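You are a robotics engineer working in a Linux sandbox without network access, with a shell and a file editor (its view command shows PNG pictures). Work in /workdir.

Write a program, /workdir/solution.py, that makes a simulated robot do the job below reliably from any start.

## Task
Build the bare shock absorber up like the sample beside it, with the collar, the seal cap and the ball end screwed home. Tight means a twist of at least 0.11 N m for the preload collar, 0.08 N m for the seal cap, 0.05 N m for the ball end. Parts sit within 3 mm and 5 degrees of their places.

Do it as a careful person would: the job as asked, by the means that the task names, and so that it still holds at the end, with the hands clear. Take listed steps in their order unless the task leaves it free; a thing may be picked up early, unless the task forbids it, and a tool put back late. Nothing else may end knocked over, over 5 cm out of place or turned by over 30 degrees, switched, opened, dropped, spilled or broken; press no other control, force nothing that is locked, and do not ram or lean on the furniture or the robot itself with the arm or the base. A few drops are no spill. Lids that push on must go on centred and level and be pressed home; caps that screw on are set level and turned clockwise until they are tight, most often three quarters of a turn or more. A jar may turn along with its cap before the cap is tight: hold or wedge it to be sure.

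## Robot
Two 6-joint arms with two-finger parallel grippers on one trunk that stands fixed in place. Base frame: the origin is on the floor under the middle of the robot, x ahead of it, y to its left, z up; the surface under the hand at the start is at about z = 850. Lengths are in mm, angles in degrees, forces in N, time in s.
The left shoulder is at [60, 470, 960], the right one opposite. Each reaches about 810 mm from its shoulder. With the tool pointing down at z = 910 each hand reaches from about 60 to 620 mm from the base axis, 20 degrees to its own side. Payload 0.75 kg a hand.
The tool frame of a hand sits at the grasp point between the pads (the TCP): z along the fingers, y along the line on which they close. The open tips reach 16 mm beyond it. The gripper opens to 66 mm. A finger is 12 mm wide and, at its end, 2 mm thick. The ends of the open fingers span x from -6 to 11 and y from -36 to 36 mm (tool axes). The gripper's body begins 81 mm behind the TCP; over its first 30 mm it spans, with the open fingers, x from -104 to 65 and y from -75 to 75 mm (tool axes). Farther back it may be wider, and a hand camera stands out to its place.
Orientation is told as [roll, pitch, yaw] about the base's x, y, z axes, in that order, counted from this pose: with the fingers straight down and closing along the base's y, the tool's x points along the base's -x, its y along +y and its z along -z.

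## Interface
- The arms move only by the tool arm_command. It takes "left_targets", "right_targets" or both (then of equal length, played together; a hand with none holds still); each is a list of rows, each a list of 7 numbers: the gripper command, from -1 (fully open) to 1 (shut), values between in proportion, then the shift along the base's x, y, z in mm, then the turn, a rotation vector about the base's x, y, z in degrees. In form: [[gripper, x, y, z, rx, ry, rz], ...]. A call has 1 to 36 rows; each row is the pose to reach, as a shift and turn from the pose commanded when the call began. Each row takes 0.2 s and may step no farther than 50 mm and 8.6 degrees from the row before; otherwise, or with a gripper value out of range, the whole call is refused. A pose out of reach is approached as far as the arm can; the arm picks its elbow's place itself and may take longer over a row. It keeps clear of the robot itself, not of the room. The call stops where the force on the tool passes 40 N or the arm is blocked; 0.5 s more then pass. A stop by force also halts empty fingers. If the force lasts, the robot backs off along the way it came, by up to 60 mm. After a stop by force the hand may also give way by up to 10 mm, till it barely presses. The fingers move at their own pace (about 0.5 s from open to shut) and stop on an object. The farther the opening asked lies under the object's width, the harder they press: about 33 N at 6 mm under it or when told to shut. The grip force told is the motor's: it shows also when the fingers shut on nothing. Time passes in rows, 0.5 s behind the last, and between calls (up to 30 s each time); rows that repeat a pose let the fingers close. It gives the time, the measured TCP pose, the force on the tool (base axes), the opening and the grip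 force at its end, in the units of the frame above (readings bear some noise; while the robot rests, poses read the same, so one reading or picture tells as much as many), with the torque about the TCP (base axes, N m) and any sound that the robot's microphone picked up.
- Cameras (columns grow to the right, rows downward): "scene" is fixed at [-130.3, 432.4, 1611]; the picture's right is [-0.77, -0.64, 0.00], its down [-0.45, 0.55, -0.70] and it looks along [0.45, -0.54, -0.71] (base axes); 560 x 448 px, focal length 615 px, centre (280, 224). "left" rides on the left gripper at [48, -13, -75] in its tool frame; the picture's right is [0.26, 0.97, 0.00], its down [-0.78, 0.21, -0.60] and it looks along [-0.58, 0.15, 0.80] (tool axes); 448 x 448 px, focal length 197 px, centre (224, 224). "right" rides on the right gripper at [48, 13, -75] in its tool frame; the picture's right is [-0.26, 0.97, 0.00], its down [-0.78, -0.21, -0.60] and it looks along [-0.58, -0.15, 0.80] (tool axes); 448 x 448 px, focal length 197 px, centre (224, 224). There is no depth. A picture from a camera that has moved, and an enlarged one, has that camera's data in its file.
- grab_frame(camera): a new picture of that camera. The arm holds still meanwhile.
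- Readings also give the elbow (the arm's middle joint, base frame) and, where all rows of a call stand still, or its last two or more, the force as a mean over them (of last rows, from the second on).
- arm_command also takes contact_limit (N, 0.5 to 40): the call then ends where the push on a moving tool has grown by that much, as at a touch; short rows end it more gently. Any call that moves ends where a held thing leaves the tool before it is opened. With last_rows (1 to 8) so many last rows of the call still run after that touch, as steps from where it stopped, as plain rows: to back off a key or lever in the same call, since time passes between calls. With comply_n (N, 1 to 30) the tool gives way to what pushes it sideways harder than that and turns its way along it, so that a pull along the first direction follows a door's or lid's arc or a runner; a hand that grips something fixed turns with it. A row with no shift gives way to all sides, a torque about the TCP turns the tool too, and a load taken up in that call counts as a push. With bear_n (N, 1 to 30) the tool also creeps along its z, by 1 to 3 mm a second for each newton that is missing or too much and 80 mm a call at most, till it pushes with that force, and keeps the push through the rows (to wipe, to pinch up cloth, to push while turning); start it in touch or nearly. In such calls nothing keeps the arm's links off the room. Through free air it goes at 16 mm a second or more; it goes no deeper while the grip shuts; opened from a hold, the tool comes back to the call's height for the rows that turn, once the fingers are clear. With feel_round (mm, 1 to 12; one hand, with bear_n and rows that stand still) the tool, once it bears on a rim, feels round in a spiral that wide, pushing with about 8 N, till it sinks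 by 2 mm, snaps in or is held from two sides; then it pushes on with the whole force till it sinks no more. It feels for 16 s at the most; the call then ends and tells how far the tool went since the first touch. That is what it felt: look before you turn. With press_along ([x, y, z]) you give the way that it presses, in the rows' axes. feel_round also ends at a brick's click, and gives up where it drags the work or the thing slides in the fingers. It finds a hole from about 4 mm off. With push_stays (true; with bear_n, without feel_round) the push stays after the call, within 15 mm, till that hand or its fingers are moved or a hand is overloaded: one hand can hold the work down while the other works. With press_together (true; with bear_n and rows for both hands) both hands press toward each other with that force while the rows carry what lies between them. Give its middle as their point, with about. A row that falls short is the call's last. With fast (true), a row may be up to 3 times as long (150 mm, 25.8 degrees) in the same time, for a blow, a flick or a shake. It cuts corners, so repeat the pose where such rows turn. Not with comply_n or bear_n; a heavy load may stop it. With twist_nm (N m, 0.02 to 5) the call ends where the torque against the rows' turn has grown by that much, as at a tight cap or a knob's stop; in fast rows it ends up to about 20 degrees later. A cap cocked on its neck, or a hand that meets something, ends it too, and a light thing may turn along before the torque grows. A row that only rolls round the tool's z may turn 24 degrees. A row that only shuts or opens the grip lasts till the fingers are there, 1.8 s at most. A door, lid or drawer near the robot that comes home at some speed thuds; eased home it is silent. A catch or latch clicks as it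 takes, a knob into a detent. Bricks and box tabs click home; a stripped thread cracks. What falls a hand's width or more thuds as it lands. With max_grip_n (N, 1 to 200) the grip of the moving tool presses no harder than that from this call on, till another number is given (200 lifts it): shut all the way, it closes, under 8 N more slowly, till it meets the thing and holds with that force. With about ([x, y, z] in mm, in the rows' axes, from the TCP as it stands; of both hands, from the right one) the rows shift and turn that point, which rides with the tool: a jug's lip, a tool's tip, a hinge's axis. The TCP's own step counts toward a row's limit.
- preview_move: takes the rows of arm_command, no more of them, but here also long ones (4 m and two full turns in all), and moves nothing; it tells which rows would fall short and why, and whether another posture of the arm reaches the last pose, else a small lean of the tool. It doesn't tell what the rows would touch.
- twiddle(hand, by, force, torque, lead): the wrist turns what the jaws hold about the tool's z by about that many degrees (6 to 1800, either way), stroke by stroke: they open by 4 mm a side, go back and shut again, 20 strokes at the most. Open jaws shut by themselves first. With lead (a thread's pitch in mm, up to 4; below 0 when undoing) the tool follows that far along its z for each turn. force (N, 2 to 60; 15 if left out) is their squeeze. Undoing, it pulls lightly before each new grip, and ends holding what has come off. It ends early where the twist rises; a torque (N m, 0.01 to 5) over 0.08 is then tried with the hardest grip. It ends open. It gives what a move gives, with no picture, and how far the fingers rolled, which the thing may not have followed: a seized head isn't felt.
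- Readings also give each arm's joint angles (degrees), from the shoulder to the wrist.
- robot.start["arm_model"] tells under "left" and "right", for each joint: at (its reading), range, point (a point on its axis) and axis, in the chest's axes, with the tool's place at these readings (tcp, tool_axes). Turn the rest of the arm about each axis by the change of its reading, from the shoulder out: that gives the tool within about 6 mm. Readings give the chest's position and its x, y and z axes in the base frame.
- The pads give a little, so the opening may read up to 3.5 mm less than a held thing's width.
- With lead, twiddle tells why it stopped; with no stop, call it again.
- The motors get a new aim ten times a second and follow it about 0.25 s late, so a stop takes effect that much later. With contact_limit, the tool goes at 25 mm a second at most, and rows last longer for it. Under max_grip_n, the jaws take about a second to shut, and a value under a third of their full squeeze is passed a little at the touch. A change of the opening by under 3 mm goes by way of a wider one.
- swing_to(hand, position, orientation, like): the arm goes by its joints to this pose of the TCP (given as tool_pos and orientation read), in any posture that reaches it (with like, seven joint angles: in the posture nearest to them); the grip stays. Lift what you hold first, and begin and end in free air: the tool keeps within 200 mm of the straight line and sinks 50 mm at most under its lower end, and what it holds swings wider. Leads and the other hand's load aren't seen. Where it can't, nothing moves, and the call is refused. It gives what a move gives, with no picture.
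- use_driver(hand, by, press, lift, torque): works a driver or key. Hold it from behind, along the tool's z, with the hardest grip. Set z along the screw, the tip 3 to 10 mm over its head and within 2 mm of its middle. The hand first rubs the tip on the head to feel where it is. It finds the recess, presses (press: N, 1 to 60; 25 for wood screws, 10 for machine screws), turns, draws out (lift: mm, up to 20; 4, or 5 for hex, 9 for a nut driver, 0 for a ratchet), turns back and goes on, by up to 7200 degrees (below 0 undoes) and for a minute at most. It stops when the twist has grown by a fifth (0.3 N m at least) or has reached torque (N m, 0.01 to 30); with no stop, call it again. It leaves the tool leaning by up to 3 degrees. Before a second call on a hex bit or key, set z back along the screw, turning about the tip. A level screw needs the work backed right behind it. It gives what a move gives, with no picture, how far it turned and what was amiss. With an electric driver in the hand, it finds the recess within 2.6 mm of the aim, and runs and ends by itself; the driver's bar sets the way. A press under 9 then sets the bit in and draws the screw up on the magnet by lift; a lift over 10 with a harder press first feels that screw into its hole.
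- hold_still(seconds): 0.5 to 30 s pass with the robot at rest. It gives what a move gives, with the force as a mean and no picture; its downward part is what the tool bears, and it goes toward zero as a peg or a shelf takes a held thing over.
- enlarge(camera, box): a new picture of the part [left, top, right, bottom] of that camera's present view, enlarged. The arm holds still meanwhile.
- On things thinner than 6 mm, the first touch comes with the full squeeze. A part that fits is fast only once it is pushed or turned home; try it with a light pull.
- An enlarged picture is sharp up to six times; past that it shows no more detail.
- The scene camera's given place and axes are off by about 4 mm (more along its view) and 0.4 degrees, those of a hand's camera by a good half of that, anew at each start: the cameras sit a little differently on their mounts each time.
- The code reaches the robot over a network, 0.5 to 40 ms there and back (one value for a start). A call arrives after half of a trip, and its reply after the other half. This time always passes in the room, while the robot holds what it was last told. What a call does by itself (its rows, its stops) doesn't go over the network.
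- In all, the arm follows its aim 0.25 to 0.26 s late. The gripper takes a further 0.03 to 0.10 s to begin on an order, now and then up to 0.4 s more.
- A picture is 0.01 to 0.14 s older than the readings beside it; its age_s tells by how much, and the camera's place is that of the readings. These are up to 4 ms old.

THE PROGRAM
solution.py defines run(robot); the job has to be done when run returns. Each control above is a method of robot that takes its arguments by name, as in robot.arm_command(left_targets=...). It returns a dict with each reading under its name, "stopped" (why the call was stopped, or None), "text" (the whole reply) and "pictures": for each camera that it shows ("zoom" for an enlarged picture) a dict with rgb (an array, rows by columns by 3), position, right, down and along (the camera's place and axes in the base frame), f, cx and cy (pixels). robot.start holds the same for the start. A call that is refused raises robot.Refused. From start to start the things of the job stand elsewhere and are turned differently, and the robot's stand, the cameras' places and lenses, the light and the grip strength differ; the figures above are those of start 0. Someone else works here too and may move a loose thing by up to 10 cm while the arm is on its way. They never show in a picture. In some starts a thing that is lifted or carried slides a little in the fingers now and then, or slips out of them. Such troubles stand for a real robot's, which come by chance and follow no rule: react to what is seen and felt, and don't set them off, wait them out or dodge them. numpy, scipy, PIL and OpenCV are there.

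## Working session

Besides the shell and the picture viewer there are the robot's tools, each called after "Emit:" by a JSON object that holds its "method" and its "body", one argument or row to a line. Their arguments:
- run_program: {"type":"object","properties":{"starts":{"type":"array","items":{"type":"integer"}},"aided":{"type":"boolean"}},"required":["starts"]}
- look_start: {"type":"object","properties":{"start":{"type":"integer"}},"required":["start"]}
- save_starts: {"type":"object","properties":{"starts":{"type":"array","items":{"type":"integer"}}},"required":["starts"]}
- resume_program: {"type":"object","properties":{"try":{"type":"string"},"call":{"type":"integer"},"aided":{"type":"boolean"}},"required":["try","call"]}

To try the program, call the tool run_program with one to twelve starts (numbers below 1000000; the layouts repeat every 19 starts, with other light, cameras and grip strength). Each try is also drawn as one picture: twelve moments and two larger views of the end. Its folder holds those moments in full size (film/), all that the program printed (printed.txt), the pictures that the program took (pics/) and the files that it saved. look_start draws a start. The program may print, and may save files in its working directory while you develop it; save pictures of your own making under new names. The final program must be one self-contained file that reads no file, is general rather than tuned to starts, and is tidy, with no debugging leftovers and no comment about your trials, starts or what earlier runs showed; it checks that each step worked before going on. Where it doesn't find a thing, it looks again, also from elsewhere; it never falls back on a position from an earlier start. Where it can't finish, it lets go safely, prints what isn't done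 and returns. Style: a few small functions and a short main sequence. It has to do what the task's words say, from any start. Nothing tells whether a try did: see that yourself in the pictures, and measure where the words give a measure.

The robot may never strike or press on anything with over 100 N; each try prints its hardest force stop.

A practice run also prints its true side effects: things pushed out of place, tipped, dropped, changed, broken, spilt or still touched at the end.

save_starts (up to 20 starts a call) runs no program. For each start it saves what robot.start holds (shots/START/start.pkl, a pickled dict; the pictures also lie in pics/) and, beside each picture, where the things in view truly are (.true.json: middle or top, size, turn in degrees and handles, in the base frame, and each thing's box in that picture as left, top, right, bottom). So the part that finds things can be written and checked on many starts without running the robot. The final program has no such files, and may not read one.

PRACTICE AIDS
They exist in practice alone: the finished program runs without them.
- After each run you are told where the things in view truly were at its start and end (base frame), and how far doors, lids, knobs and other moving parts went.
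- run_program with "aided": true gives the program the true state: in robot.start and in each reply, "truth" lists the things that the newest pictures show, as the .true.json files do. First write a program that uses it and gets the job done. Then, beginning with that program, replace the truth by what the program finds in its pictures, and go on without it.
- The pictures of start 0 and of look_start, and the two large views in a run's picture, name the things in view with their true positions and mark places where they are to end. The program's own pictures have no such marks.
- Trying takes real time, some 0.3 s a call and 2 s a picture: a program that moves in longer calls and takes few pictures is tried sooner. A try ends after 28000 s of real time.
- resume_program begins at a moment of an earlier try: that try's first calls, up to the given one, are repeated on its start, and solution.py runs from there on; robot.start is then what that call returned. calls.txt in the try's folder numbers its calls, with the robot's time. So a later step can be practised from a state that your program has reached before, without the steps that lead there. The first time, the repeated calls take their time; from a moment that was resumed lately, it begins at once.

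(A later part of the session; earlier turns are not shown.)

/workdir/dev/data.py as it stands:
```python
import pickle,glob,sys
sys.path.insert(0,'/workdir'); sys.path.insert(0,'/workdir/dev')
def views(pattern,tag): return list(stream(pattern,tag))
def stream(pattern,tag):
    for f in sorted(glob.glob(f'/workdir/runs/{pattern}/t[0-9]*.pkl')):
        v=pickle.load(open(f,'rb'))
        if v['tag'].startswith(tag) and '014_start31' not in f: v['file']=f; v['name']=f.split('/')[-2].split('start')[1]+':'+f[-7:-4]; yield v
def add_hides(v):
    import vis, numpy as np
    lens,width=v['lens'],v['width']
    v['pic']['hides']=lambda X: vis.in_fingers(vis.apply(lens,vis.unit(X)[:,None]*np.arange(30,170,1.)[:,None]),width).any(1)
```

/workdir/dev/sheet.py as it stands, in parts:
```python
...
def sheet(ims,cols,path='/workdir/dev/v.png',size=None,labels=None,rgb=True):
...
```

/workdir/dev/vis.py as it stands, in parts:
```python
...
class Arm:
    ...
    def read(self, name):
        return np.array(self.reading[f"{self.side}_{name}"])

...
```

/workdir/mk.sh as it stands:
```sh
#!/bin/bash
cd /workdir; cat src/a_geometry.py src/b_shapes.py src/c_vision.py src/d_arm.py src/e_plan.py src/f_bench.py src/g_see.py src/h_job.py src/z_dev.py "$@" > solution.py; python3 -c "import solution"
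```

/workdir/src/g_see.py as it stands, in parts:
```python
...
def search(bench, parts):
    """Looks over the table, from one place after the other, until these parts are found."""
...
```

Emit:
{"method": "run_program", "body": {
  "starts": [228,229,231,234,236,237],
  "aided": true
}}

```text
start 228: the program ran to its end; ended at 323 s after 187 calls; force stops 0; side effects: none; picture: runs/023_start228/film.png
truly, at the start (base frame, mm): bump stop middle [318.0, 212.0, 855.0], turned -156.0 degrees; spacer ring middle [440.0, -35.0, 854.0], turned -117.0 degrees; shock spring middle [343.0, -65.0, 882.0], turned 111.0 degrees; spring cup middle [265.0, 91.0, 856.0], turned 45.0 degrees; preload collar middle [333.0, -165.0, 854.0], turned -164.0 degrees; seal cap middle [371.0, 226.0, 856.0], turned -62.0 degrees; ball end middle [236.0, 40.0, 864.0], turned -93.0 degrees; steering wheel middle [516.0, 206.0, 1002.0], turned to 0.0 degrees (shut 0.0, open 35.0); truing lever middle [575.0, -47.0, 1005.0], turned to -0.0 degrees (shut 0.0, open 28.0); steering trim knob middle [557.0, 218.0, 1043.0], turned to -0.0 degrees (shut -90.0, open 90.0); transmitter power switch middle [557.0, 267.0, 1042.0], slid to 0.0 (shut 0.0, open 8.0); radio transmitter middle [560.0, 232.0, 966.0], turned -90.0 degrees; yellow-ringed spare front wheel middle [510.0, 100.0, 867.0], turned -90.0 degrees; truer switch middle [544.0, 4.0, 890.0], slid to 0.0 (shut 0.0, open 12.0); truer arbor middle [583.0, -70.0, 920.0], turned to -0.0 degrees (shut 0.0, open 360.0); sanding block middle [540.0, -265.0, 865.0], turned 0.0 degrees
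truly, at the end (base frame, mm): bump stop middle [318.0, 207.0, 856.0], turned -135.0 degrees; spacer ring middle [453.0, -20.0, 864.0], turned -39.0 degrees; shock spring middle [346.0, -62.0, 882.0], turned 111.0 degrees; spring cup middle [268.0, 121.0, 856.0], turned 46.0 degrees; preload collar middle [333.0, -164.0, 854.0], turned -164.0 degrees; seal cap middle [373.0, 224.0, 856.0], turned -65.0 degrees; ball end middle [237.0, 39.0, 864.0], turned -92.0 degrees; steering wheel middle [516.0, 206.0, 1002.0], turned to 0.0 degrees (shut 0.0, open 35.0); truing lever middle [575.0, -47.0, 1005.0], turned to -0.0 degrees (shut 0.0, open 28.0); yellow-ringed spare front wheel middle [510.0, 100.0, 867.0], turned -90.0 degrees; steering trim knob middle [557.0, 218.0, 1043.0], turned to -0.0 degrees (shut -90.0, open 90.0); radio transmitter middle [560.0, 232.0, 966.0], turned -90.0 degrees; truer arbor middle [583.0, -70.0, 920.0], turned to -0.0 degrees (shut 0.0, open 360.0); sanding block middle [540.0, -265.0, 865.0], turned 0.0 degrees
truly, parts that move: steering wheel turns from 0 (shut) to 35 (open) degrees: 0 at the start, 0 to 0 on the way, 0 at the end; truing lever turns from 0 (shut) to 28 (open) degrees: -0 at the start, -0 to -0 on the way, -0 at the end; steering trim knob turns from -90 (shut) to 90 (open) degrees: -0 at the start, -0 to -0 on the way, -0 at the end; transmitter power switch slides from 0 (shut) to 8 (open) mm: 0 at the start, 0 to 0 on the way, 0 at the end; truer switch slides from 0 (shut) to 12 (open) mm: 0 at the start, 0 to 0 on the way, 0 at the end; truer arbor turns from 0 (shut) to 360 (open) degrees: -0 at the start, -0 to -0 on the way, -0 at the end; throttle trigger turns from 0 (shut) to 24 (open) degrees: -0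 at the start, -0 to -0 on the way, -0 at the end
preload collar h 30 moved 11 z 854.0 tilt 0 age 0
spacer ring h 165 moved 20 z 864.0 tilt 90 age 0
seal cap h 165 moved 10 z 856.0 tilt 0 age 0
bump stop h 30 moved 11 z 856.0 tilt 90 age 0
shock spring h 165 moved 10 z 882.0 tilt 0 age 0
spring cup the spring cup does not show under the hand
ball end h 165 moved 12 z 864.0 tilt 0 age 0

start 229: the program ran to its end; ended at 267 s after 163 calls; force stops 0; side effects: none; picture: runs/023_start229/film.png
truly, at the start (base frame, mm): bump stop middle [261.0, -11.0, 855.0], turned 86.0 degrees; spacer ring middle [408.0, 206.0, 854.0], turned -52.0 degrees; shock spring middle [387.0, 80.0, 882.0], turned -138.0 degrees; spring cup middle [405.0, 414.0, 856.0], turned 103.0 degrees; preload collar middle [446.0, 13.0, 854.0], turned 142.0 degrees; seal cap middle [267.0, 276.0, 856.0], turned -91.0 degrees; ball end middle [311.0, 53.0, 864.0], turned -110.0 degrees; steering wheel middle [516.0, 306.0, 1002.0], turned to 0.0 degrees (shut 0.0, open 35.0); steering trim knob middle [557.0, 318.0, 1043.0], turned to -0.0 degrees (shut -90.0, open 90.0); transmitter power switch middle [557.0, 367.0, 1042.0], slid to 0.0 (shut 0.0, open 8.0); yellow-ringed spare front wheel middle [510.0, 200.0, 867.0], turned -90.0 degrees; truing lever middle [576.0, 53.0, 1005.0], turned to -0.0 degrees (shut 0.0, open 28.0); radio transmitter middle [560.0, 332.0, 966.0], turned -90.0 degrees; truer switch middle [544.0, 104.0, 890.0], slid to 0.0 (shut 0.0, open 12.0); truer arbor middle [583.0, 30.0, 920.0], turned to -0.0 degrees (shut 0.0, open 360.0); sanding block middle [540.0, -165.0, 865.0], turned 0.0 degrees
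truly, at the end (base frame, mm): bump stop middle [261.0, -10.0, 855.0], turned 86.0 degrees; spacer ring middle [422.0, 258.0, 854.0], turned -49.0 degrees; shock spring middle [389.0, 79.0, 882.0], turned -139.0 degrees; spring cup middle [409.0, 412.0, 856.0], turned 103.0 degrees; preload collar middle [452.0, 7.0, 854.0], turned 143.0 degrees; seal cap middle [271.0, 276.0, 856.0], turned -91.0 degrees; ball end middle [310.0, 53.0, 864.0], turned -110.0 degrees; truing lever middle [576.0, 53.0, 1005.0], turned to -0.0 degrees (shut 0.0, open 28.0); truer switch middle [544.0, 104.0, 890.0], slid to 0.0 (shut 0.0, open 12.0); truer arbor middle [583.0, 30.0, 920.0], turned to -0.0 degrees (shut 0.0, open 360.0); steering wheel middle [516.0, 306.0, 1002.0], turned to 0.0 degrees (shut 0.0, open 35.0); yellow-ringed spare front wheel middle [510.0, 200.0, 867.0], turned -90.0 degrees; steering trim knob middle [557.0, 318.0, 1043.0], turned to -0.0 degrees (shut -90.0, open 90.0); tyre truer middle [600.0, 30.0, 910.0], turned -90.0 degrees; sanding block middle [540.0, -165.0, 865.0], turned 0.0 degrees; radio transmitter middle [560.0, 332.0, 966.0], turned -90.0 degrees
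truly, parts that move: steering wheel turns from 0 (shut) to 35 (open) degrees: 0 at the start, 0 to 0 on the way, 0 at the end; steering trim knob turns from -90 (shut) to 90 (open) degrees: -0 at the start, -0 to -0 on the way, -0 at the end; transmitter power switch slides from 0 (shut) to 8 (open) mm: 0 at the start, 0 to 0 on the way, 0 at the end; truing lever turns from 0 (shut) to 28 (open) degrees: -0 at the start, -0 to -0 on the way, -0 at the end; truer switch slides from 0 (shut) to 12 (open) mm: 0 at the start, 0 to 0 on the way, 0 at the end; truer arbor turns from 0 (shut) to 360 (open) degrees: -0 at the start, -0 to -0 on the way, -0 at the end; pack C connector turns from 0 (shut) to 40 (open) degrees: -0 at the start, -0 to -0 on the way, -0 at the end; throttle trigger turns from 0 (shut) to 24 (open) degrees: -0 at the start, -0 to -0 on the way, -0 at the end
preload collar h 30 moved 11 z 854.0 tilt 0 age 0
spacer ring the spacer ring does not show under the hand
seal cap h 30 moved 6 z 856.0 tilt 0 age 0
bump stop h 80 moved 4 z 855.0 tilt 0 age 0
shock spring h 30 moved 4 z 882.0 tilt 0 age 0
spring cup h 165 moved 4 z 856.0 tilt 0 age 0
ball end h 30 moved 4 z 864.0 tilt 0 age 0

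start 231: the program ran to its end; ended at 345 s after 218 calls; force stops 0; side effects: sh spring is still touched; picture: runs/023_start231/film.png
truly, at the start (base frame, mm): bump stop middle [292.0, -98.0, 855.0], turned 8.0 degrees; spacer ring middle [373.0, 448.0, 854.0], turned -94.0 degrees; shock spring middle [250.0, 54.0, 882.0], turned 121.0 degrees; spring cup middle [299.0, 343.0, 856.0], turned -17.0 degrees; preload collar middle [400.0, 158.0, 854.0], turned -31.0 degrees; seal cap middle [381.0, 309.0, 856.0], turned 131.0 degrees; ball end middle [409.0, -56.0, 864.0], turned -71.0 degrees; steering wheel middle [516.0, 306.0, 1002.0], turned to 0.0 degrees (shut 0.0, open 35.0); truing lever middle [576.0, 53.0, 1005.0], turned to -0.0 degrees (shut 0.0, open 28.0); steering trim knob middle [557.0, 318.0, 1043.0], turned to -0.0 degrees (shut -90.0, open 90.0); yellow-ringed spare front wheel middle [510.0, 200.0, 867.0], turned -90.0 degrees; sanding block middle [540.0, -165.0, 865.0], turned 0.0 degrees; transmitter power switch middle [557.0, 367.0, 1042.0], slid to 0.0 (shut 0.0, open 8.0); truer arbor middle [583.0, 30.0, 920.0], turned to -0.0 degrees (shut 0.0, open 360.0); radio transmitter middle [560.0, 332.0, 966.0], turned -90.0 degrees; throttle trigger middle [560.0, 359.0, 951.0], turned to -0.0 degrees (shut 0.0, open 24.0)
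truly, at the end (base frame, mm): bump stop middle [292.0, -98.0, 855.0], turned 13.0 degrees; spacer ring middle [376.0, 444.0, 854.0], turned -94.0 degrees; shock spring middle [149.0, 89.0, 845.0], turned -158.0 degrees; preload collar middle [401.0, 157.0, 854.0], turned -32.0 degrees; seal cap middle [373.0, 343.0, 856.0], turned -99.0 degrees; ball end middle [497.0, -121.0, 856.0], turned -22.0 degrees; sanding block middle [540.0, -165.0, 865.0], turned 0.0 degrees; truer arbor middle [583.0, 30.0, 920.0], turned to -0.0 degrees (shut 0.0, open 360.0); dusting brush middle [620.0, -100.0, 858.0], turned 0.0 degrees; truing lever middle [576.0, 53.0, 1005.0], turned to -0.0 degrees (shut 0.0, open 28.0); tyre truer middle [600.0, 30.0, 910.0], turned -90.0 degrees; truer switch middle [544.0, 104.0, 890.0], slid to 0.0 (shut 0.0, open 12.0); yellow-ringed spare front wheel middle [510.0, 200.0, 867.0], turned -90.0 degrees; safety goggles middle [840.0, -150.0, 887.0], turned -90.0 degrees; white-ringed spare front wheel middle [700.0, 210.0, 867.0], turned -90.0 degrees; steering wheel middle [516.0, 306.0, 1002.0], turned to 0.0 degrees (shut 0.0, open 35.0)
truly, parts that move: steering wheel turns from 0 (shut) to 35 (open) degrees: 0 at the start, 0 to 0 on the way, 0 at the end; truing lever turns from 0 (shut) to 28 (open) degrees: -0 at the start, -0 to -0 on the way, -0 at the end; steering trim knob turns from -90 (shut) to 90 (open) degrees: -0 at the start, -0 to -0 on the way, -0 at the end; transmitter power switch slides from 0 (shut) to 8 (open) mm: 0 at the start, 0 to 0 on the way, 0 at the end; truer arbor turns from 0 (shut) to 360 (open) degrees: -0 at the start, -0 to -0 on the way, -0 at the end; throttle trigger turns from 0 (shut) to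 24 (open) degrees: -0 at the start, -0 to -0 on the way, -0 at the end; truer switch slides from 0 (shut) to 12 (open) mm: 0 at the start, 0 to 0 on the way, 0 at the end; charger stop key slides from 0 (shut) to 2 (open) mm: -0 at the start, -0 to -0 on the way, -0 at the end
preload collar h 80 moved 10 z 854.0 tilt 0 age 0
spacer ring h 165 moved 12 z 854.0 tilt 0 age 0
seal cap h 165 moved 40 z 856.0 tilt 180 age 0
bump stop h 30 moved 12 z 855.0 tilt 0 age 0
shock spring h 165 moved 121 z 845.0 tilt 90 age 0
spring cup h 30 moved 20 z 856.0 tilt 0 age 0
ball end h 80 moved 107 z 856.0 tilt 87 age 0

start 234: the program ran to its end; ended at 322 s after 177 calls; force stops 0; side effects: none; picture: runs/023_start234/film.png
truly, at the start (base frame, mm): bump stop middle [436.0, 125.0, 855.0], turned -42.0 degrees; spacer ring middle [373.0, 342.0, 854.0], turned 124.0 degrees; shock spring middle [423.0, -44.0, 882.0], turned 5.0 degrees; spring cup middle [429.0, 381.0, 856.0], turned 45.0 degrees; preload collar middle [314.0, 42.0, 854.0], turned 111.0 degrees; seal cap middle [446.0, 70.0, 856.0], turned 50.0 degrees; ball end middle [250.0, 98.0, 864.0], turned -26.0 degrees; steering wheel middle [516.0, 306.0, 1002.0], turned to 0.0 degrees (shut 0.0, open 35.0); steering trim knob middle [557.0, 318.0, 1043.0], turned to -0.0 degrees (shut -90.0, open 90.0); transmitter power switch middle [557.0, 367.0, 1042.0], slid to 0.0 (shut 0.0, open 8.0); truing lever middle [576.0, 53.0, 1005.0], turned to -0.0 degrees (shut 0.0, open 28.0); yellow-ringed spare front wheel middle [510.0, 200.0, 867.0], turned -90.0 degrees; radio transmitter middle [560.0, 332.0, 966.0], turned -90.0 degrees; truer switch middle [544.0, 104.0, 890.0], slid to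 0.0 (shut 0.0, open 12.0); truer arbor middle [583.0, 30.0, 920.0], turned to -0.0 degrees (shut 0.0, open 360.0); tyre truer middle [600.0, 30.0, 910.0], turned -90.0 degrees
truly, at the end (base frame, mm): bump stop middle [439.0, 122.0, 855.0], turned -40.0 degrees; spacer ring middle [361.0, 407.0, 854.0], turned 124.0 degrees; shock spring middle [461.0, -90.0, 863.0], turned 37.0 degrees; spring cup middle [430.0, 379.0, 856.0], turned 44.0 degrees; preload collar middle [311.0, 43.0, 854.0], turned 123.0 degrees; seal cap middle [455.0, 67.0, 856.0], turned 59.0 degrees; ball end middle [250.0, 96.0, 864.0], turned -25.0 degrees; truing lever middle [576.0, 53.0, 1005.0], turned to -0.0 degrees (shut 0.0, open 28.0); steering wheel middle [516.0, 306.0, 1002.0], turned to 0.0 degrees (shut 0.0, open 35.0); truer switch middle [544.0, 104.0, 890.0], slid to 0.0 (shut 0.0, open 12.0); yellow-ringed spare front wheel middle [510.0, 200.0, 867.0], turned -90.0 degrees; steering trim knob middle [557.0, 318.0, 1043.0], turned to -0.0 degrees (shut -90.0, open 90.0); truer arbor middle [583.0, 30.0, 920.0], turned to -0.0 degrees (shut 0.0, open 360.0); transmitter power switch middle [557.0, 367.0, 1042.0], slid to 0.0 (shut 0.0, open 8.0); radio transmitter middle [560.0, 332.0, 966.0], turned -90.0 degrees
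truly, parts that move: steering wheel turns from 0 (shut) to 35 (open) degrees: 0 at the start, 0 to 0 on the way, 0 at the end; steering trim knob turns from -90 (shut) to 90 (open) degrees: -0 at the start, -0 to -0 on the way, -0 at the end; transmitter power switch slides from 0 (shut) to 8 (open) mm: 0 at the start, 0 to 0 on the way, 0 at the end; truing lever turns from 0 (shut) to 28 (open) degrees: -0 at the start, -0 to -0 on the way, -0 at the end; truer switch slides from 0 (shut) to 12 (open) mm: 0 at the start, 0 to 0 on the way, 0 at the end; truer arbor turns from 0 (shut) to 360 (open) degrees: -0 at the start, -0 to -0 on the way, -0 at the end; throttle trigger turns from 0 (shut) to 24 (open) degrees: -0 at the start, -0 to -0 on the way, -0 at the end
preload collar h 165 moved 11 z 854.0 tilt 0 age 0
spacer ring the spacer ring does not show under the hand
seal cap h 165 moved 8 z 856.0 tilt 0 age 0
bump stop h 165 moved 2 z 855.0 tilt 0 age 0
shock spring h 165 moved 63 z 863.0 tilt 90 age 0
spring cup h 165 moved 6 z 856.0 tilt 0 age 0
ball end h 30 moved 10 z 864.0 tilt 0 age 0

start 236: the program ran to its end; ended at 381 s after 206 calls; force stops 0; side effects: none; picture: runs/023_start236/film.png
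truly, at the start (base frame, mm): bump stop middle [233.0, 177.0, 855.0], turned 70.0 degrees; spacer ring middle [403.0, 104.0, 854.0], turned -141.0 degrees; shock spring middle [446.0, -188.0, 882.0], turned 165.0 degrees; spring cup middle [346.0, 236.0, 856.0], turned 5.0 degrees; preload collar middle [244.0, 79.0, 854.0], turned -172.0 degrees; seal cap middle [333.0, 335.0, 856.0], turned -9.0 degrees; ball end middle [300.0, 176.0, 864.0], turned -102.0 degrees; steering wheel middle [516.0, 206.0, 1002.0], turned to 0.0 degrees (shut 0.0, open 35.0); steering trim knob middle [557.0, 218.0, 1043.0], turned to -0.0 degrees (shut -90.0, open 90.0); transmitter power switch middle [557.0, 267.0, 1042.0], slid to 0.0 (shut 0.0, open 8.0); radio transmitter middle [560.0, 232.0, 966.0], turned -90.0 degrees; throttle trigger middle [560.0, 259.0, 951.0], turned to -0.0 degrees (shut 0.0, open 24.0); yellow-ringed spare front wheel middle [510.0, 100.0, 867.0], turned -90.0 degrees; truing lever middle [576.0, -47.0, 1005.0], turned to -0.0 degrees (shut 0.0, open 28.0); sanding block middle [540.0, -265.0, 865.0], turned 0.0 degrees; truer arbor middle [583.0, -70.0, 920.0], turned to -0.0 degrees (shut 0.0, open 360.0)
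truly, at the end (base frame, mm): bump stop middle [254.0, 192.0, 856.0], turned -171.0 degrees; spacer ring middle [403.0, 104.0, 854.0], turned -142.0 degrees; shock spring middle [366.0, -156.0, 863.0], turned -112.0 degrees; spring cup middle [346.0, 235.0, 856.0], turned 5.0 degrees; preload collar middle [243.0, 82.0, 854.0], turned -171.0 degrees; seal cap middle [341.0, 328.0, 860.0], turned 66.0 degrees; ball end middle [272.0, 204.0, 855.0], turned 160.0 degrees; steering wheel middle [516.0, 206.0, 1002.0], turned to 0.0 degrees (shut 0.0, open 35.0); steering trim knob middle [557.0, 218.0, 1043.0], turned to -0.0 degrees (shut -90.0, open 90.0); radio transmitter middle [560.0, 232.0, 966.0], turned -90.0 degrees; throttle trigger middle [560.0, 259.0, 951.0], turned to -0.0 degrees (shut 0.0, open 24.0); yellow-ringed spare front wheel middle [510.0, 100.0, 867.0], turned -90.0 degrees; truing lever middle [576.0, -47.0, 1005.0], turned to -0.0 degrees (shut 0.0, open 28.0); red charging lead middle [573.0, 435.0, 853.0]; black charging lead middle [576.0, 442.0, 854.0]
truly, parts that move: steering wheel turns from 0 (shut) to 35 (open) degrees: 0 at the start, 0 to 0 on the way, 0 at the end; steering trim knob turns from -90 (shut) to 90 (open) degrees: -0 at the start, -0 to -0 on the way, -0 at the end; transmitter power switch slides from 0 (shut) to 8 (open) mm: 0 at the start, 0 to 0 on the way, 0 at the end; throttle trigger turns from 0 (shut) to 24 (open) degrees: -0 at the start, -0 to -0 on the way, -0 at the end; truing lever turns from 0 (shut) to 28 (open) degrees: -0 at the start, -0 to -0 on the way, -0 at the end; truer arbor turns from 0 (shut) to 360 (open) degrees: -0 at the start, -0 to -0 on the way, -0 at the end; truer switch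 slides from 0 (shut) to 12 (open) mm: 0 at the start, 0 to 0 on the way, 0 at the end; charger stop key slides from 0 (shut) to 2 (open) mm: -0 at the start, -0 to -0 on the way, -0 at the end
preload collar h 30 moved 10 z 854.0 tilt 0 age 0
spacer ring h 80 moved 4 z 854.0 tilt 0 age 0
seal cap h 165 moved 14 z 860.0 tilt 90 age 0
bump stop the bump stop does not show under the hand
shock spring h 165 moved 80 z 863.0 tilt 90 age 0
spring cup h 30 moved 6 z 856.0 tilt 0 age 0
ball end h 165 moved 29 z 855.0 tilt 97 age 0

start 237: the program ran to its end; ended at 295 s after 165 calls; force stops 0; side effects: sh spring on the floor; picture: runs/023_start237/film.png
truly, at the start (base frame, mm): bump stop middle [397.0, 284.0, 855.0], turned -76.0 degrees; spacer ring middle [484.0, 315.0, 854.0], turned 92.0 degrees; shock spring middle [283.0, 75.0, 882.0], turned 12.0 degrees; spring cup middle [349.0, 255.0, 856.0], turned 106.0 degrees; preload collar middle [475.0, 200.0, 854.0], turned -85.0 degrees; seal cap middle [438.0, 96.0, 856.0], turned -163.0 degrees; ball end middle [296.0, 145.0, 864.0], turned 4.0 degrees; transmitter power switch middle [607.0, 317.0, 1042.0], slid to 0.0 (shut 0.0, open 8.0); steering wheel middle [566.0, 256.0, 1002.0], turned to 0.0 degrees (shut 0.0, open 35.0); throttle trigger middle [610.0, 309.0, 951.0], turned to -0.0 degrees (shut 0.0, open 24.0); radio transmitter middle [610.0, 282.0, 966.0], turned -90.0 degrees; charging lead plug middle [565.0, 577.0, 853.0], turned 0.0 degrees; red charging lead middle [623.0, 485.0, 853.0]; black charging lead middle [626.0, 492.0, 854.0]; yellow-ringed spare front wheel middle [560.0, 150.0, 867.0], turned -90.0 degrees
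truly, at the end (base frame, mm): bump stop middle [397.0, 285.0, 855.0], turned -76.0 degrees; spacer ring middle [488.0, 315.0, 854.0], turned 90.0 degrees; spring cup middle [352.0, 254.0, 856.0], turned 106.0 degrees; preload collar middle [428.0, 224.0, 854.0], turned -83.0 degrees; seal cap middle [437.0, 98.0, 856.0], turned -162.0 degrees; ball end middle [298.0, 146.0, 864.0], turned 4.0 degrees; steering wheel middle [566.0, 256.0, 1002.0], turned to 0.0 degrees (shut 0.0, open 35.0); yellow-ringed spare front wheel middle [560.0, 150.0, 867.0], turned -90.0 degrees; transmitter power switch middle [607.0, 317.0, 1042.0], slid to 0.0 (shut 0.0, open 8.0); truing lever middle [626.0, 3.0, 1005.0], turned to -0.0 degrees (shut 0.0, open 28.0); radio transmitter middle [610.0, 282.0, 966.0], turned -90.0 degrees; throttle trigger middle [610.0, 309.0, 951.0], turned to -0.0 degrees (shut 0.0, open 24.0); truer arbor middle [633.0, -20.0, 920.0], turned to -0.0 degrees (shut 0.0, open 360.0)
truly, parts that move: transmitter power switch slides from 0 (shut) to 8 (open) mm: 0 at the start, 0 to 0 on the way, 0 at the end; steering wheel turns from 0 (shut) to 35 (open) degrees: 0 at the start, 0 to 0 on the way, 0 at the end; throttle trigger turns from 0 (shut) to 24 (open) degrees: -0 at the start, -0 to -0 on the way, -0 at the end; truing lever turns from 0 (shut) to 28 (open) degrees: -0 at the start, -0 to -0 on the way, -0 at the end; truer arbor turns from 0 (shut) to 360 (open) degrees: -0 at the start, -0 to -0 on the way, -0 at the end; truer switch slides from 0 (shut) to 12 (open) mm: 0 at the start, 0 to 0 on the way, 0 at the end; steering trim knob turns from -90 (shut) to 90 (open) degrees: -0 at the start, -0 to -0 on the way, -0 at the end
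preload collar the preload collar does not show under the hand
spacer ring h 165 moved 14 z 854.0 tilt 0 age 0
seal cap h 30 moved 9 z 856.0 tilt 0 age 0
bump stop h 80 moved 4 z 855.0 tilt 0 age 0
shock spring h 80 moved 155 z 13.0 tilt 90 age 0
spring cup h 80 moved 6 z 856.0 tilt 0 age 0
ball end h 80 moved 10 z 864.0 tilt 0 age 0
```

```bash
cd /workdir && cat > dev/spins.py <<'E'
import re,glob,sys,numpy as np
for d in sorted(sum((glob.glob(f'/workdir/runs/{p}') for p in sys.argv[1:]),[])):
    try: L=open(d+'/log.txt').read().split('\n')
    except: continue
    out=[];tag='';prev=None;n=0
    for l in L:
        m=re.search(r'\] (far|table|held|mounted) (.*?) share',l)
        if m: tag,name=m[1],m[2]; continue
        m=re.search(r'(ok|NO) \[(.*?)\] spin (\S+) true \[(.*?)\] yaw (\S+) tilt (\d+) age (\d+)',l)
        if m and tag in('table','held') and m[7]=='0':
            a=float(m[5])-float(m[3]); 
            if tag=='table': prev=a if name not in('ball end','shock spring') else a; n+=1; continue
            if prev is not None:
                dd=(a-prev+90)%180-90
                if abs(dd)>5: out.append(f'{name[-6:]}@{l.split()[0]} {dd:.0f}')
            prev=a
    print(d[-12:],n,'; '.join(out))
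E
python3 dev/spins.py '019*' '022*'; cd dev; python3 - <<'E'
from data import *; from sheet import sheet
V=list(stream('023*','lying'))
sheet([v['pic']['rgb'] for v in V],8,size=(225,225),labels=[v['name']+' '+v['tag'][6:] for v in V])
E
```

```text
019_start200 25 collar@199.6 -11
019_start201 8 r ring@334.4 -21; al cap@386.8 -50; p stop@588.6 -90; spring@638.3 70; ng cup@691.2 30
019_start202 1 collar@184.6 -11
019_start203 1 collar@165.0 -29
019_start204 1 collar@103.1 -20
019_start205 3 collar@151.4 9; r ring@360.4 -60
019_start206 1 collar@178.0 -90
019_start207 7 collar@148.6 -53; r ring@397.1 40; al cap@561.6 89; p stop@747.6 46; spring@808.0 8; ng cup@875.3 30; ll end@954.5 -37
019_start208 3 collar@209.5 51
019_start209 1 collar@162.0 -50
022_start210 7 collar@89.2 -20; r ring@271.2 60; al cap@312.1 -10; p stop@469.3 71; spring@512.5 -62; ng cup@566.4 -90; ll end@623.6 -49
022_start211 7 collar@112.0 59; r ring@290.0 -19; al cap@389.3 51; p stop@576.9 68; spring@628.0 -50
022_start212 8 collar@118.5 9; r ring@292.0 -89; al cap@340.8 -20; p stop@515.9 73; ng cup@616.6 30; ll end@659.9 -50
022_start213 8 r ring@260.5 80; al cap@308.9 -21; al cap@345.7 71; p stop@510.6 68; spring@549.1 -24; ng cup@600.3 -60; ll end@633.1 -10
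022_start214 7 collar@115.8 28; r ring@309.4 -89; al cap@351.2 51; p stop@609.8 -43; spring@667.7 -89; ng cup@732.1 20
022_start215 9 collar@121.0 79; r ring@296.8 -50; al cap@395.0 61; p stop@580.4 -49; p stop@635.3 66; spring@700.4 31; ng cup@763.9 -11; ll end@802.0 85
022_start216 8 collar@116.3 21; r ring@341.4 -30; al cap@393.8 -18; spring@629.3 -71; ng cup@749.9 70; ll end@791.1 23; ll end@794.0 -33
022_start217 7 collar@192.1 -70; r ring@353.2 70; al cap@387.8 30; p stop@566.6 76; spring@623.0 -20; ng cup@676.9 50; ll end@723.7 -33
022_start218 7 collar@89.1 -50; al cap@315.2 -49; p stop@480.3 -28; spring@528.5 46; ng cup@568.4 30; ll end@618.6 -54
022_start219 25 collar@112.5 -10
022_start223 4 collar@116.8 -20; r ring@350.4 -20
022_start226 8 collar@149.7 -51; r ring@348.5 40; al cap@402.5 89; p stop@618.7 44; p stop@642.8 -8; spring@695.4 -20; ng cup@749.5 30; ll end@802.1 -39
```

View /workdir/dev/v.png

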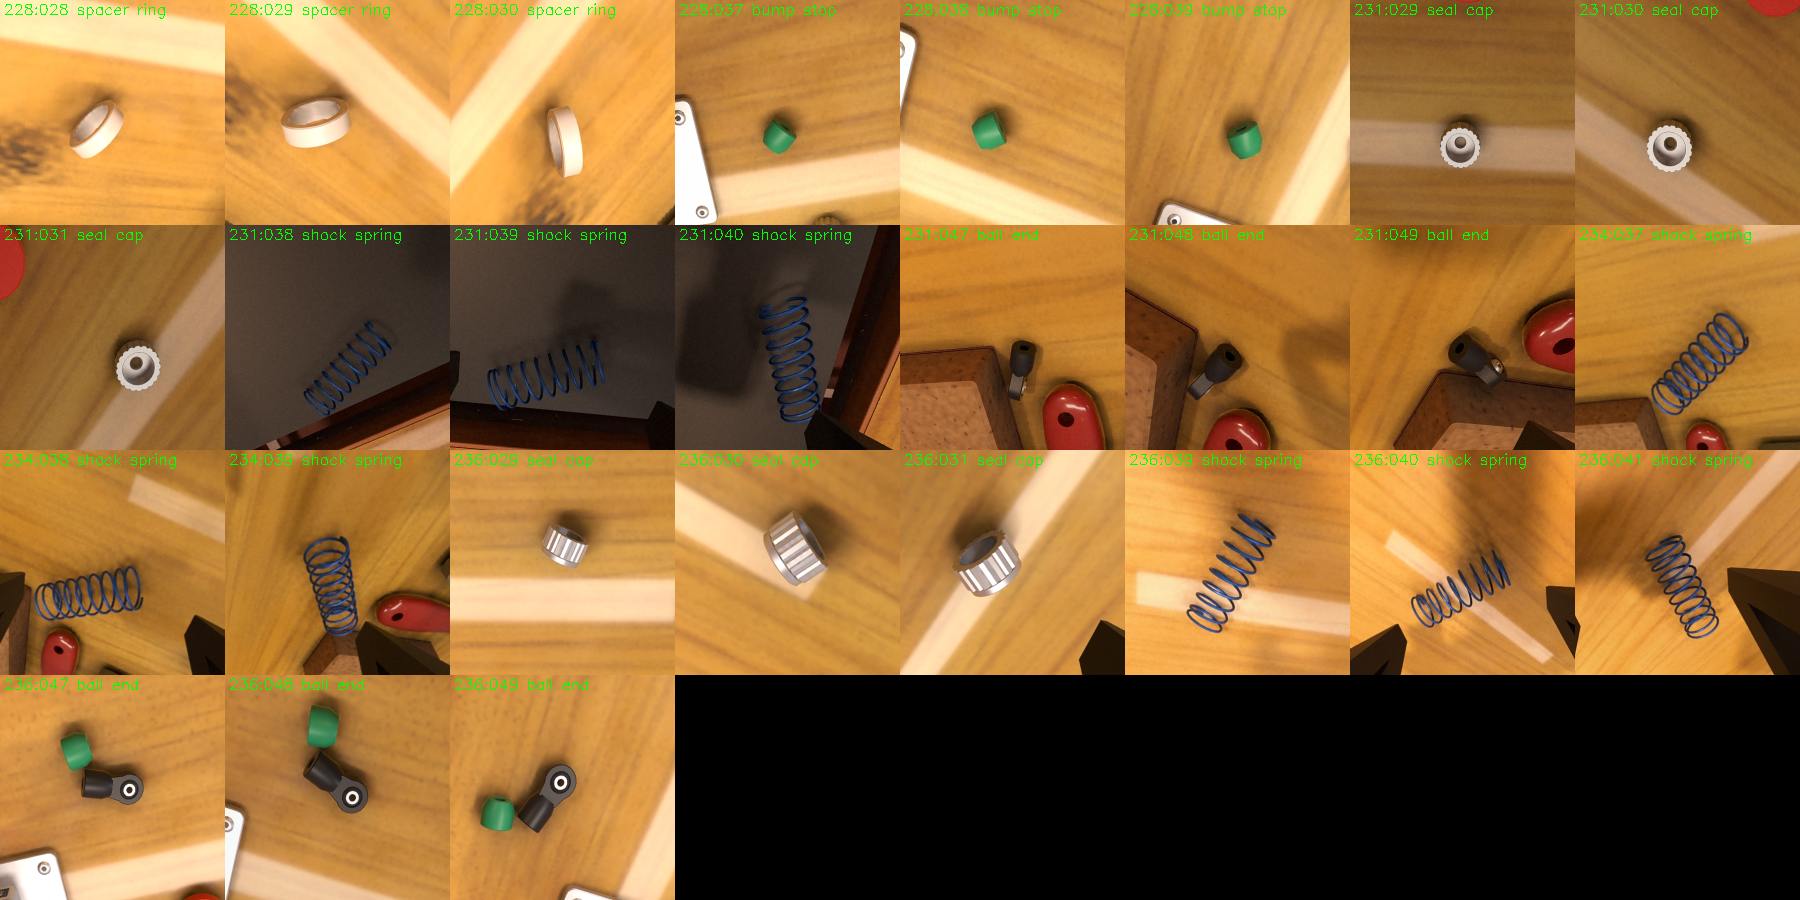

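```bash
cd /workdir && ./mk.sh && wc -l src/*.py solution.py && cat src/a_geometry.py src/b_shapes.py
```

```text
    77 src/a_geometry.py
   187 src/b_shapes.py
   164 src/c_vision.py
   245 src/d_arm.py
   104 src/e_plan.py
    37 src/exp1.py
    25 src/exp2.py
    46 src/exp3.py
    11 src/exp4.py
    29 src/exp5.py
    42 src/f_bench.py
   143 src/g_see.py
   283 src/h_job.py
    31 src/run.py
   100 src/z_dev.py
  1345 solution.py
  2869 total
"""Builds the bare shock absorber up like the sample beside it.

Lengths are in mm, angles in degrees; poses are 4 x 4 matrices. Things are
found by fitting edge models to the hand cameras' pictures, and every sighting
of the stand also calibrates the arm that took the picture.
"""
from dataclasses import dataclass
from itertools import cycle

import cv2
import numpy as np
from scipy.optimize import least_squares
from scipy.spatial.transform import Rotation

inv, norm = np.linalg.inv, np.linalg.norm
UP = np.array([0.0, 0.0, 1.0])
DOWNWARD = np.diag([-1.0, 1.0, -1.0])


class Trouble(Exception):
    """A step did not work."""


# ---------------------------------------------------------------- poses

def turn(vector):
    return Rotation.from_rotvec(vector, degrees=True).as_matrix()


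def turn_vector(R):
    return Rotation.from_matrix(R).as_rotvec(degrees=True)


def pose(p=(0, 0, 0), R=np.eye(3)):
    T = np.eye(4)
    T[:3, :3], T[:3, 3] = R, p
    return T


def twist(x):
    return pose(x[:3], turn(x[3:]))


def untwist(T):
    return np.r_[T[:3, 3], turn_vector(T[:3, :3])]


def step_between(A, B):
    """Shift and turn from pose A to pose B, in the base's axes."""
    return np.r_[B[:3, 3] - A[:3, 3], turn_vector(B[:3, :3] @ A[:3, :3].T)]


def apply(T, X):
    return np.asarray(X, float) @ T[:3, :3].T + T[:3, 3]


def unit(v):
    return v / (norm(v, axis=-1, keepdims=True) + 1e-12)


def about(point, R):
    return pose(point - R @ point, R)


def raised(T, height):
    return pose(height * UP) @ T


def uprighting(axis):
    """The least turn that makes this axis point up."""
    return Rotation.align_vectors([UP], [axis])[0].as_matrix()


def tilt_of(T):
    return np.degrees(np.arccos(np.clip(T[2, 2], -1, 1)))


# ---------------------------------------------------------------- shapes
# A shape is a function from the eye's place to the edges seen from there,
# as rows of [point, tangent]. A profile is an outline as (radius, height).

def line(a, b, n):
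    a, b = np.array(a, float), np.array(b, float)
    return np.hstack([a + (b - a) * np.linspace(0.06, 0.94, n)[:, None], np.tile(unit(b - a), (n, 1))])


def circle(r, z, n, x=0.0, y=0.0):
    c, s = np.cos(np.arange(n) * 2 * np.pi / n), np.sin(np.arange(n) * 2 * np.pi / n)
    return np.c_[x + r * c, y + r * s, np.full(n, z), -s, c, np.zeros(n)]


def flanks(low, high, n, eye, y=0.0):
    """The two outlines of an upright cone between two rims."""
    (r0, z0), (r1, z1), way = low, high, eye[:2] - [0, y]
    half = np.arccos(np.clip((r0 + (r1 - r0) * (eye[2] - z0) / (z1 - z0)) / norm(way), -1, 1))
    sides = [np.array([np.cos(a), np.sin(a)]) for a in np.arctan2(way[1], way[0]) + np.array([half, -half])]
    return np.vstack([line([*(r0 * u + [0, y]), z0], [*(r1 * u + [0, y]), z1], n) for u in sides])


def placed(shape, T):
    """The shape, moved to the pose T."""
    def moved(eye):
        edges = shape(apply(inv(T), eye))
        return np.c_[apply(T, edges[:, :3]), edges[:, 3:] @ T[:3, :3].T]
    return moved


def in_column(X, profile, y=0.0):
    r, z = np.transpose(profile)
    return np.hypot(X[..., 0], X[..., 1] - y) + 0.12 < np.interp(X[..., 2], z, r, 0, 0)


def unhidden(edges, eye, solid, steps=np.r_[0.6:24:0.6, 24:170:2.0]):
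    """The edges whose lines of sight are free of the solid at these distances towards the eye."""
    return edges[~solid(edges[:, None, :3] + unit(eye - edges[:, :3])[:, None] * steps[:, None]).any(1)]


TIPS = 18.1   # how far the fingertips reach along the tool's z


def finger_edges(width):
    edges = []
    for s in (-1, 1):
        y = s * width / 2
        edges += [line([8.15, y, TIPS], [-1.59, y, TIPS], 12), line([-1.59, y, TIPS], [-13.53, y + s * 3.33, -14], 20),
                  line([8.15, y + s * 2.06, TIPS], [12.65, y + s * 11.6, -4], 20)]
    return np.vstack(edges)


def in_fingers(X, width):
    x, out, back = X[..., 0], abs(X[..., 1]) - width / 2, TIPS + 0.3 - X[..., 2]
    return ((back > 0) & (out > 0.1 * back - 0.2) & (out < 2.4 + 0.5 * back)
            & (x > -2 - 0.37 * back) & (x < np.minimum(8.4 + 0.22 * back, 26)))


SAMPLE_Y, SHAFT_TOP, BODY_TOP = 95.5, 134.4, 80.1
BARE = [(12.45, 0), (12.45, 33), (10.23, 34), (10.23, 78.55), (9.06, BODY_TOP), (5.6, 80.2), (5.6, 87.14),
        (2, 87.2), (2, 133), (1.2, SHAFT_TOP)]
SAMPLE = [(12.45, 0), (12.45, 34), (14.1, 34.1), (14.1, 50.6), (12.3, 50.7), (12.3, 117), (14.05, 117.03),
          (14.05, 124.2), (6, 124.3), (6, 138), (7.4, 145), (6, 152)]


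class Stand:
    """The stand, with its origin on the table under the bare shock; the sample stands along y."""
    colour, spots = "red", circle(10, 122, 10, y=SAMPLE_Y)[:, :3]

    def __init__(self):
        self.mounted = []

    def solid(self, X):
        beside = abs(abs(X[..., 1] - SAMPLE_Y / 2) - SAMPLE_Y / 2)
        blocks = (X[..., 2] < 21.75) & (abs(X[..., 0]) < 17.4) & (beside < 21.4)
        parts = [in_column(X - part.seat * UP, part.profile) for part in self.mounted]
        return np.any([blocks, in_column(X, BARE), in_column(X, SAMPLE, SAMPLE_Y), *parts], axis=0)

    def shape(self, eye):
        edges = [line([-27, y, 4.8], [27, y, 4.8], 20) for y in (-44.77, 140.28)]
        for s in (-1, 1):
            edges.append(line([s * 29.72, -41, 4.8], [s * 29.72, 136, 4.8], 60))
            for y in (-38.23, 133.74):
                edges += [circle(3.4, 4.8, 12, s * 23.13, y), circle(1.19, 5.9, 6, s * 23.13, y)]
            for y in (0, SAMPLE_Y):
                edges += [line([s * 17.59, y - 19, 21.75], [s * 17.59, y + 19, 21.75], 12),
                          line([-15, y + s * 21.62, 21.75], [15, y + s * 21.62, 21.75], 10)]
        edges += [flanks((12.45, 22), (12.45, 33), 4, eye, y) for y in (0, SAMPLE_Y)]
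        edges += [circle(12.45, 32.93, 30), flanks((10.23, 48), (10.23, 78.5), 12, eye), circle(10.23, 78.55, 30),
                  circle(9.06, BODY_TOP, 30), circle(5.6, 87.14, 20), flanks((2.02, 88), (2.02, 124), 14, eye),
                  circle(1.22, SHAFT_TOP, 10), flanks((6, 124), (6, 134), 4, eye, SAMPLE_Y)]
        edges += [circle(14.06, z, 32, y=SAMPLE_Y) for z in (43.52, 117.03, 124.2)]
        return unhidden(np.vstack(edges), eye, self.solid)


@dataclass(frozen=True)
class Part:
    """A round part, with its origin in the middle of its underside."""
    name: str
    colour: str
    profile: tuple
    bore: float         # radius of its hole
    rims: tuple         # edges that show, as (radius, height)
    seat: float         # height of its underside on the finished shock
    hold: float         # height on it at which the pads take it
    tight: float = 0.0  # twist that it is screwed to, in N m
    sure: float = 0.6   # likeness by which it is told from other things; less will do where the colour is rare
    spins, spin_doubt = (0,), 0.1   # turns about its axis in which it looks different

    @property
    def radius(self):
        return max(r for r, _ in self.profile)

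    @property
    def height(self):
        return self.profile[-1][1]

    @property
    def spots(self):
        """Points within it, at which a picture shows its colour."""
        r = (self.bore + self.profile[-1][0]) / 2
        return np.vstack([circle(r, z, 13)[:, :3] for z in (0.5, self.height - 0.5)])

    def solid(self, X):
        return in_column(X, self.profile) & (np.hypot(X[..., 0], X[..., 1]) > self.bore + 0.1)

    def shape(self, eye):
        edges = [circle(r, z, int(14 + 3 * r)) for r, z in self.rims]
        edges += [flanks(a, b, 4, eye) for a, b in zip(self.profile, self.profile[1:]) if b[1] - a[1] > 3]
        return unhidden(np.vstack(edges), eye, self.solid, np.r_[0.6:30:0.6])


class Spring(Part):
    spins, spin_doubt = range(0, 360, 45), 20

    def wire(self, turns):
        z = np.interp(turns, [0, 0.9, 8.1, 9], [0.77, 2.47, 62.7, 64.4])
        return np.c_[11.68 * np.cos(2 * np.pi * turns), 11.68 * np.sin(2 * np.pi * turns), z]

    @property
    def spots(self):
        return self.wire(np.linspace(0, 9, 32))

    def shape(self, eye):
        turns = np.linspace(0, 8.99, 220)
        X = self.wire(turns)
        along = unit(self.wire(turns + 0.002) - X)
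        aside = 0.77 * unit(np.cross(along, eye - X))
        return np.vstack([np.c_[X + aside, along], np.c_[X - aside, along]])


class BallEnd(Part):
    spins, spin_doubt = range(0, 180, 20), 10

    @property
    def spots(self):
        return np.vstack([circle(2.5, z, 4)[:, :3] for z in (3, 10, 25)])

    def solid(self, X):
        eye = (np.hypot(X[..., 0], X[..., 2] - 20.7) < 6.6) & (abs(X[..., 1]) < 2.95)
        return eye | in_column(X, self.profile[:2])

    def shape(self, eye):
        def disc(eye):
            return np.vstack([circle(6.7, -3.03, 64), circle(6.7, 3.03, 64), flanks((6.7, -3.03), (6.7, 3.03), 10, eye)])
        top = placed(disc, pose(20.7 * UP, turn([90, 0, 0])))(eye)
        edges = [circle(5.97, 0, 64), flanks(*self.profile[:2], 12, eye), top[top[:, 2] > 18]]
        return unhidden(np.vstack(edges), eye, self.solid, np.r_[-28:28:0.5])   # it is black: only its outline shows


def ring(outer, bore, height):
    return ((outer, 0), (outer, height)), bore, tuple((r, z) for r in (outer, bore) for z in (0, height))


COLLAR = Part("preload collar", "purple", *ring(14.5, 10.75, 8.9), 34.2, 5.3, 0.11, sure=0.45)
SPACER = Part("spacer ring", "grey", *ring(14.09, 10.74, 7.3), 43.3, 5.0)
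CAP = Part("seal cap", "silver", ((9.7, 0), (9.7, 8.6), (9.07, 9), (9.07, 10.83), (8.6, 11.47)), 2.3,
           ((9.7, 0), (9.07, 10.83), (8.6, 11.47), (2.68, 11.47)), 80.5, 5.5, 0.08, sure=0.55)
BUMP = Part("bump stop", "green", ((7.09, 0), (7.2, 6.2), (5.09, 10.7)), 2.3,
            ((7.09, 0), (7.2, 6.2), (5.09, 10.7), (2.68, 10.7), (2.38, 10.35)), 92.0, 5.2, sure=0.5)
SPRING = Spring("shock spring", "blue", ((12.45, 0), (12.45, 65.2)), 10.9, (), 51.0, 48.0, sure=0.5)
CUP = Part("spring cup", "red", ((10.4, 0), (10.4, 4.9), (13.97, 5), (13.97, 12.1)), 2.3,
           ((13.97, 5), (13.97, 12), (2.45, 12.2)), 112.0, 7.0)
BALL = BallEnd("ball end", "black", ((5.97, 0), (5.97, 12), (6.7, 21), (4, 27.4)), 2.1, (), 124.4, 7.0, 0.05)
PARTS = (COLLAR, SPACER, CAP, BUMP, SPRING, CUP, BALL)
```

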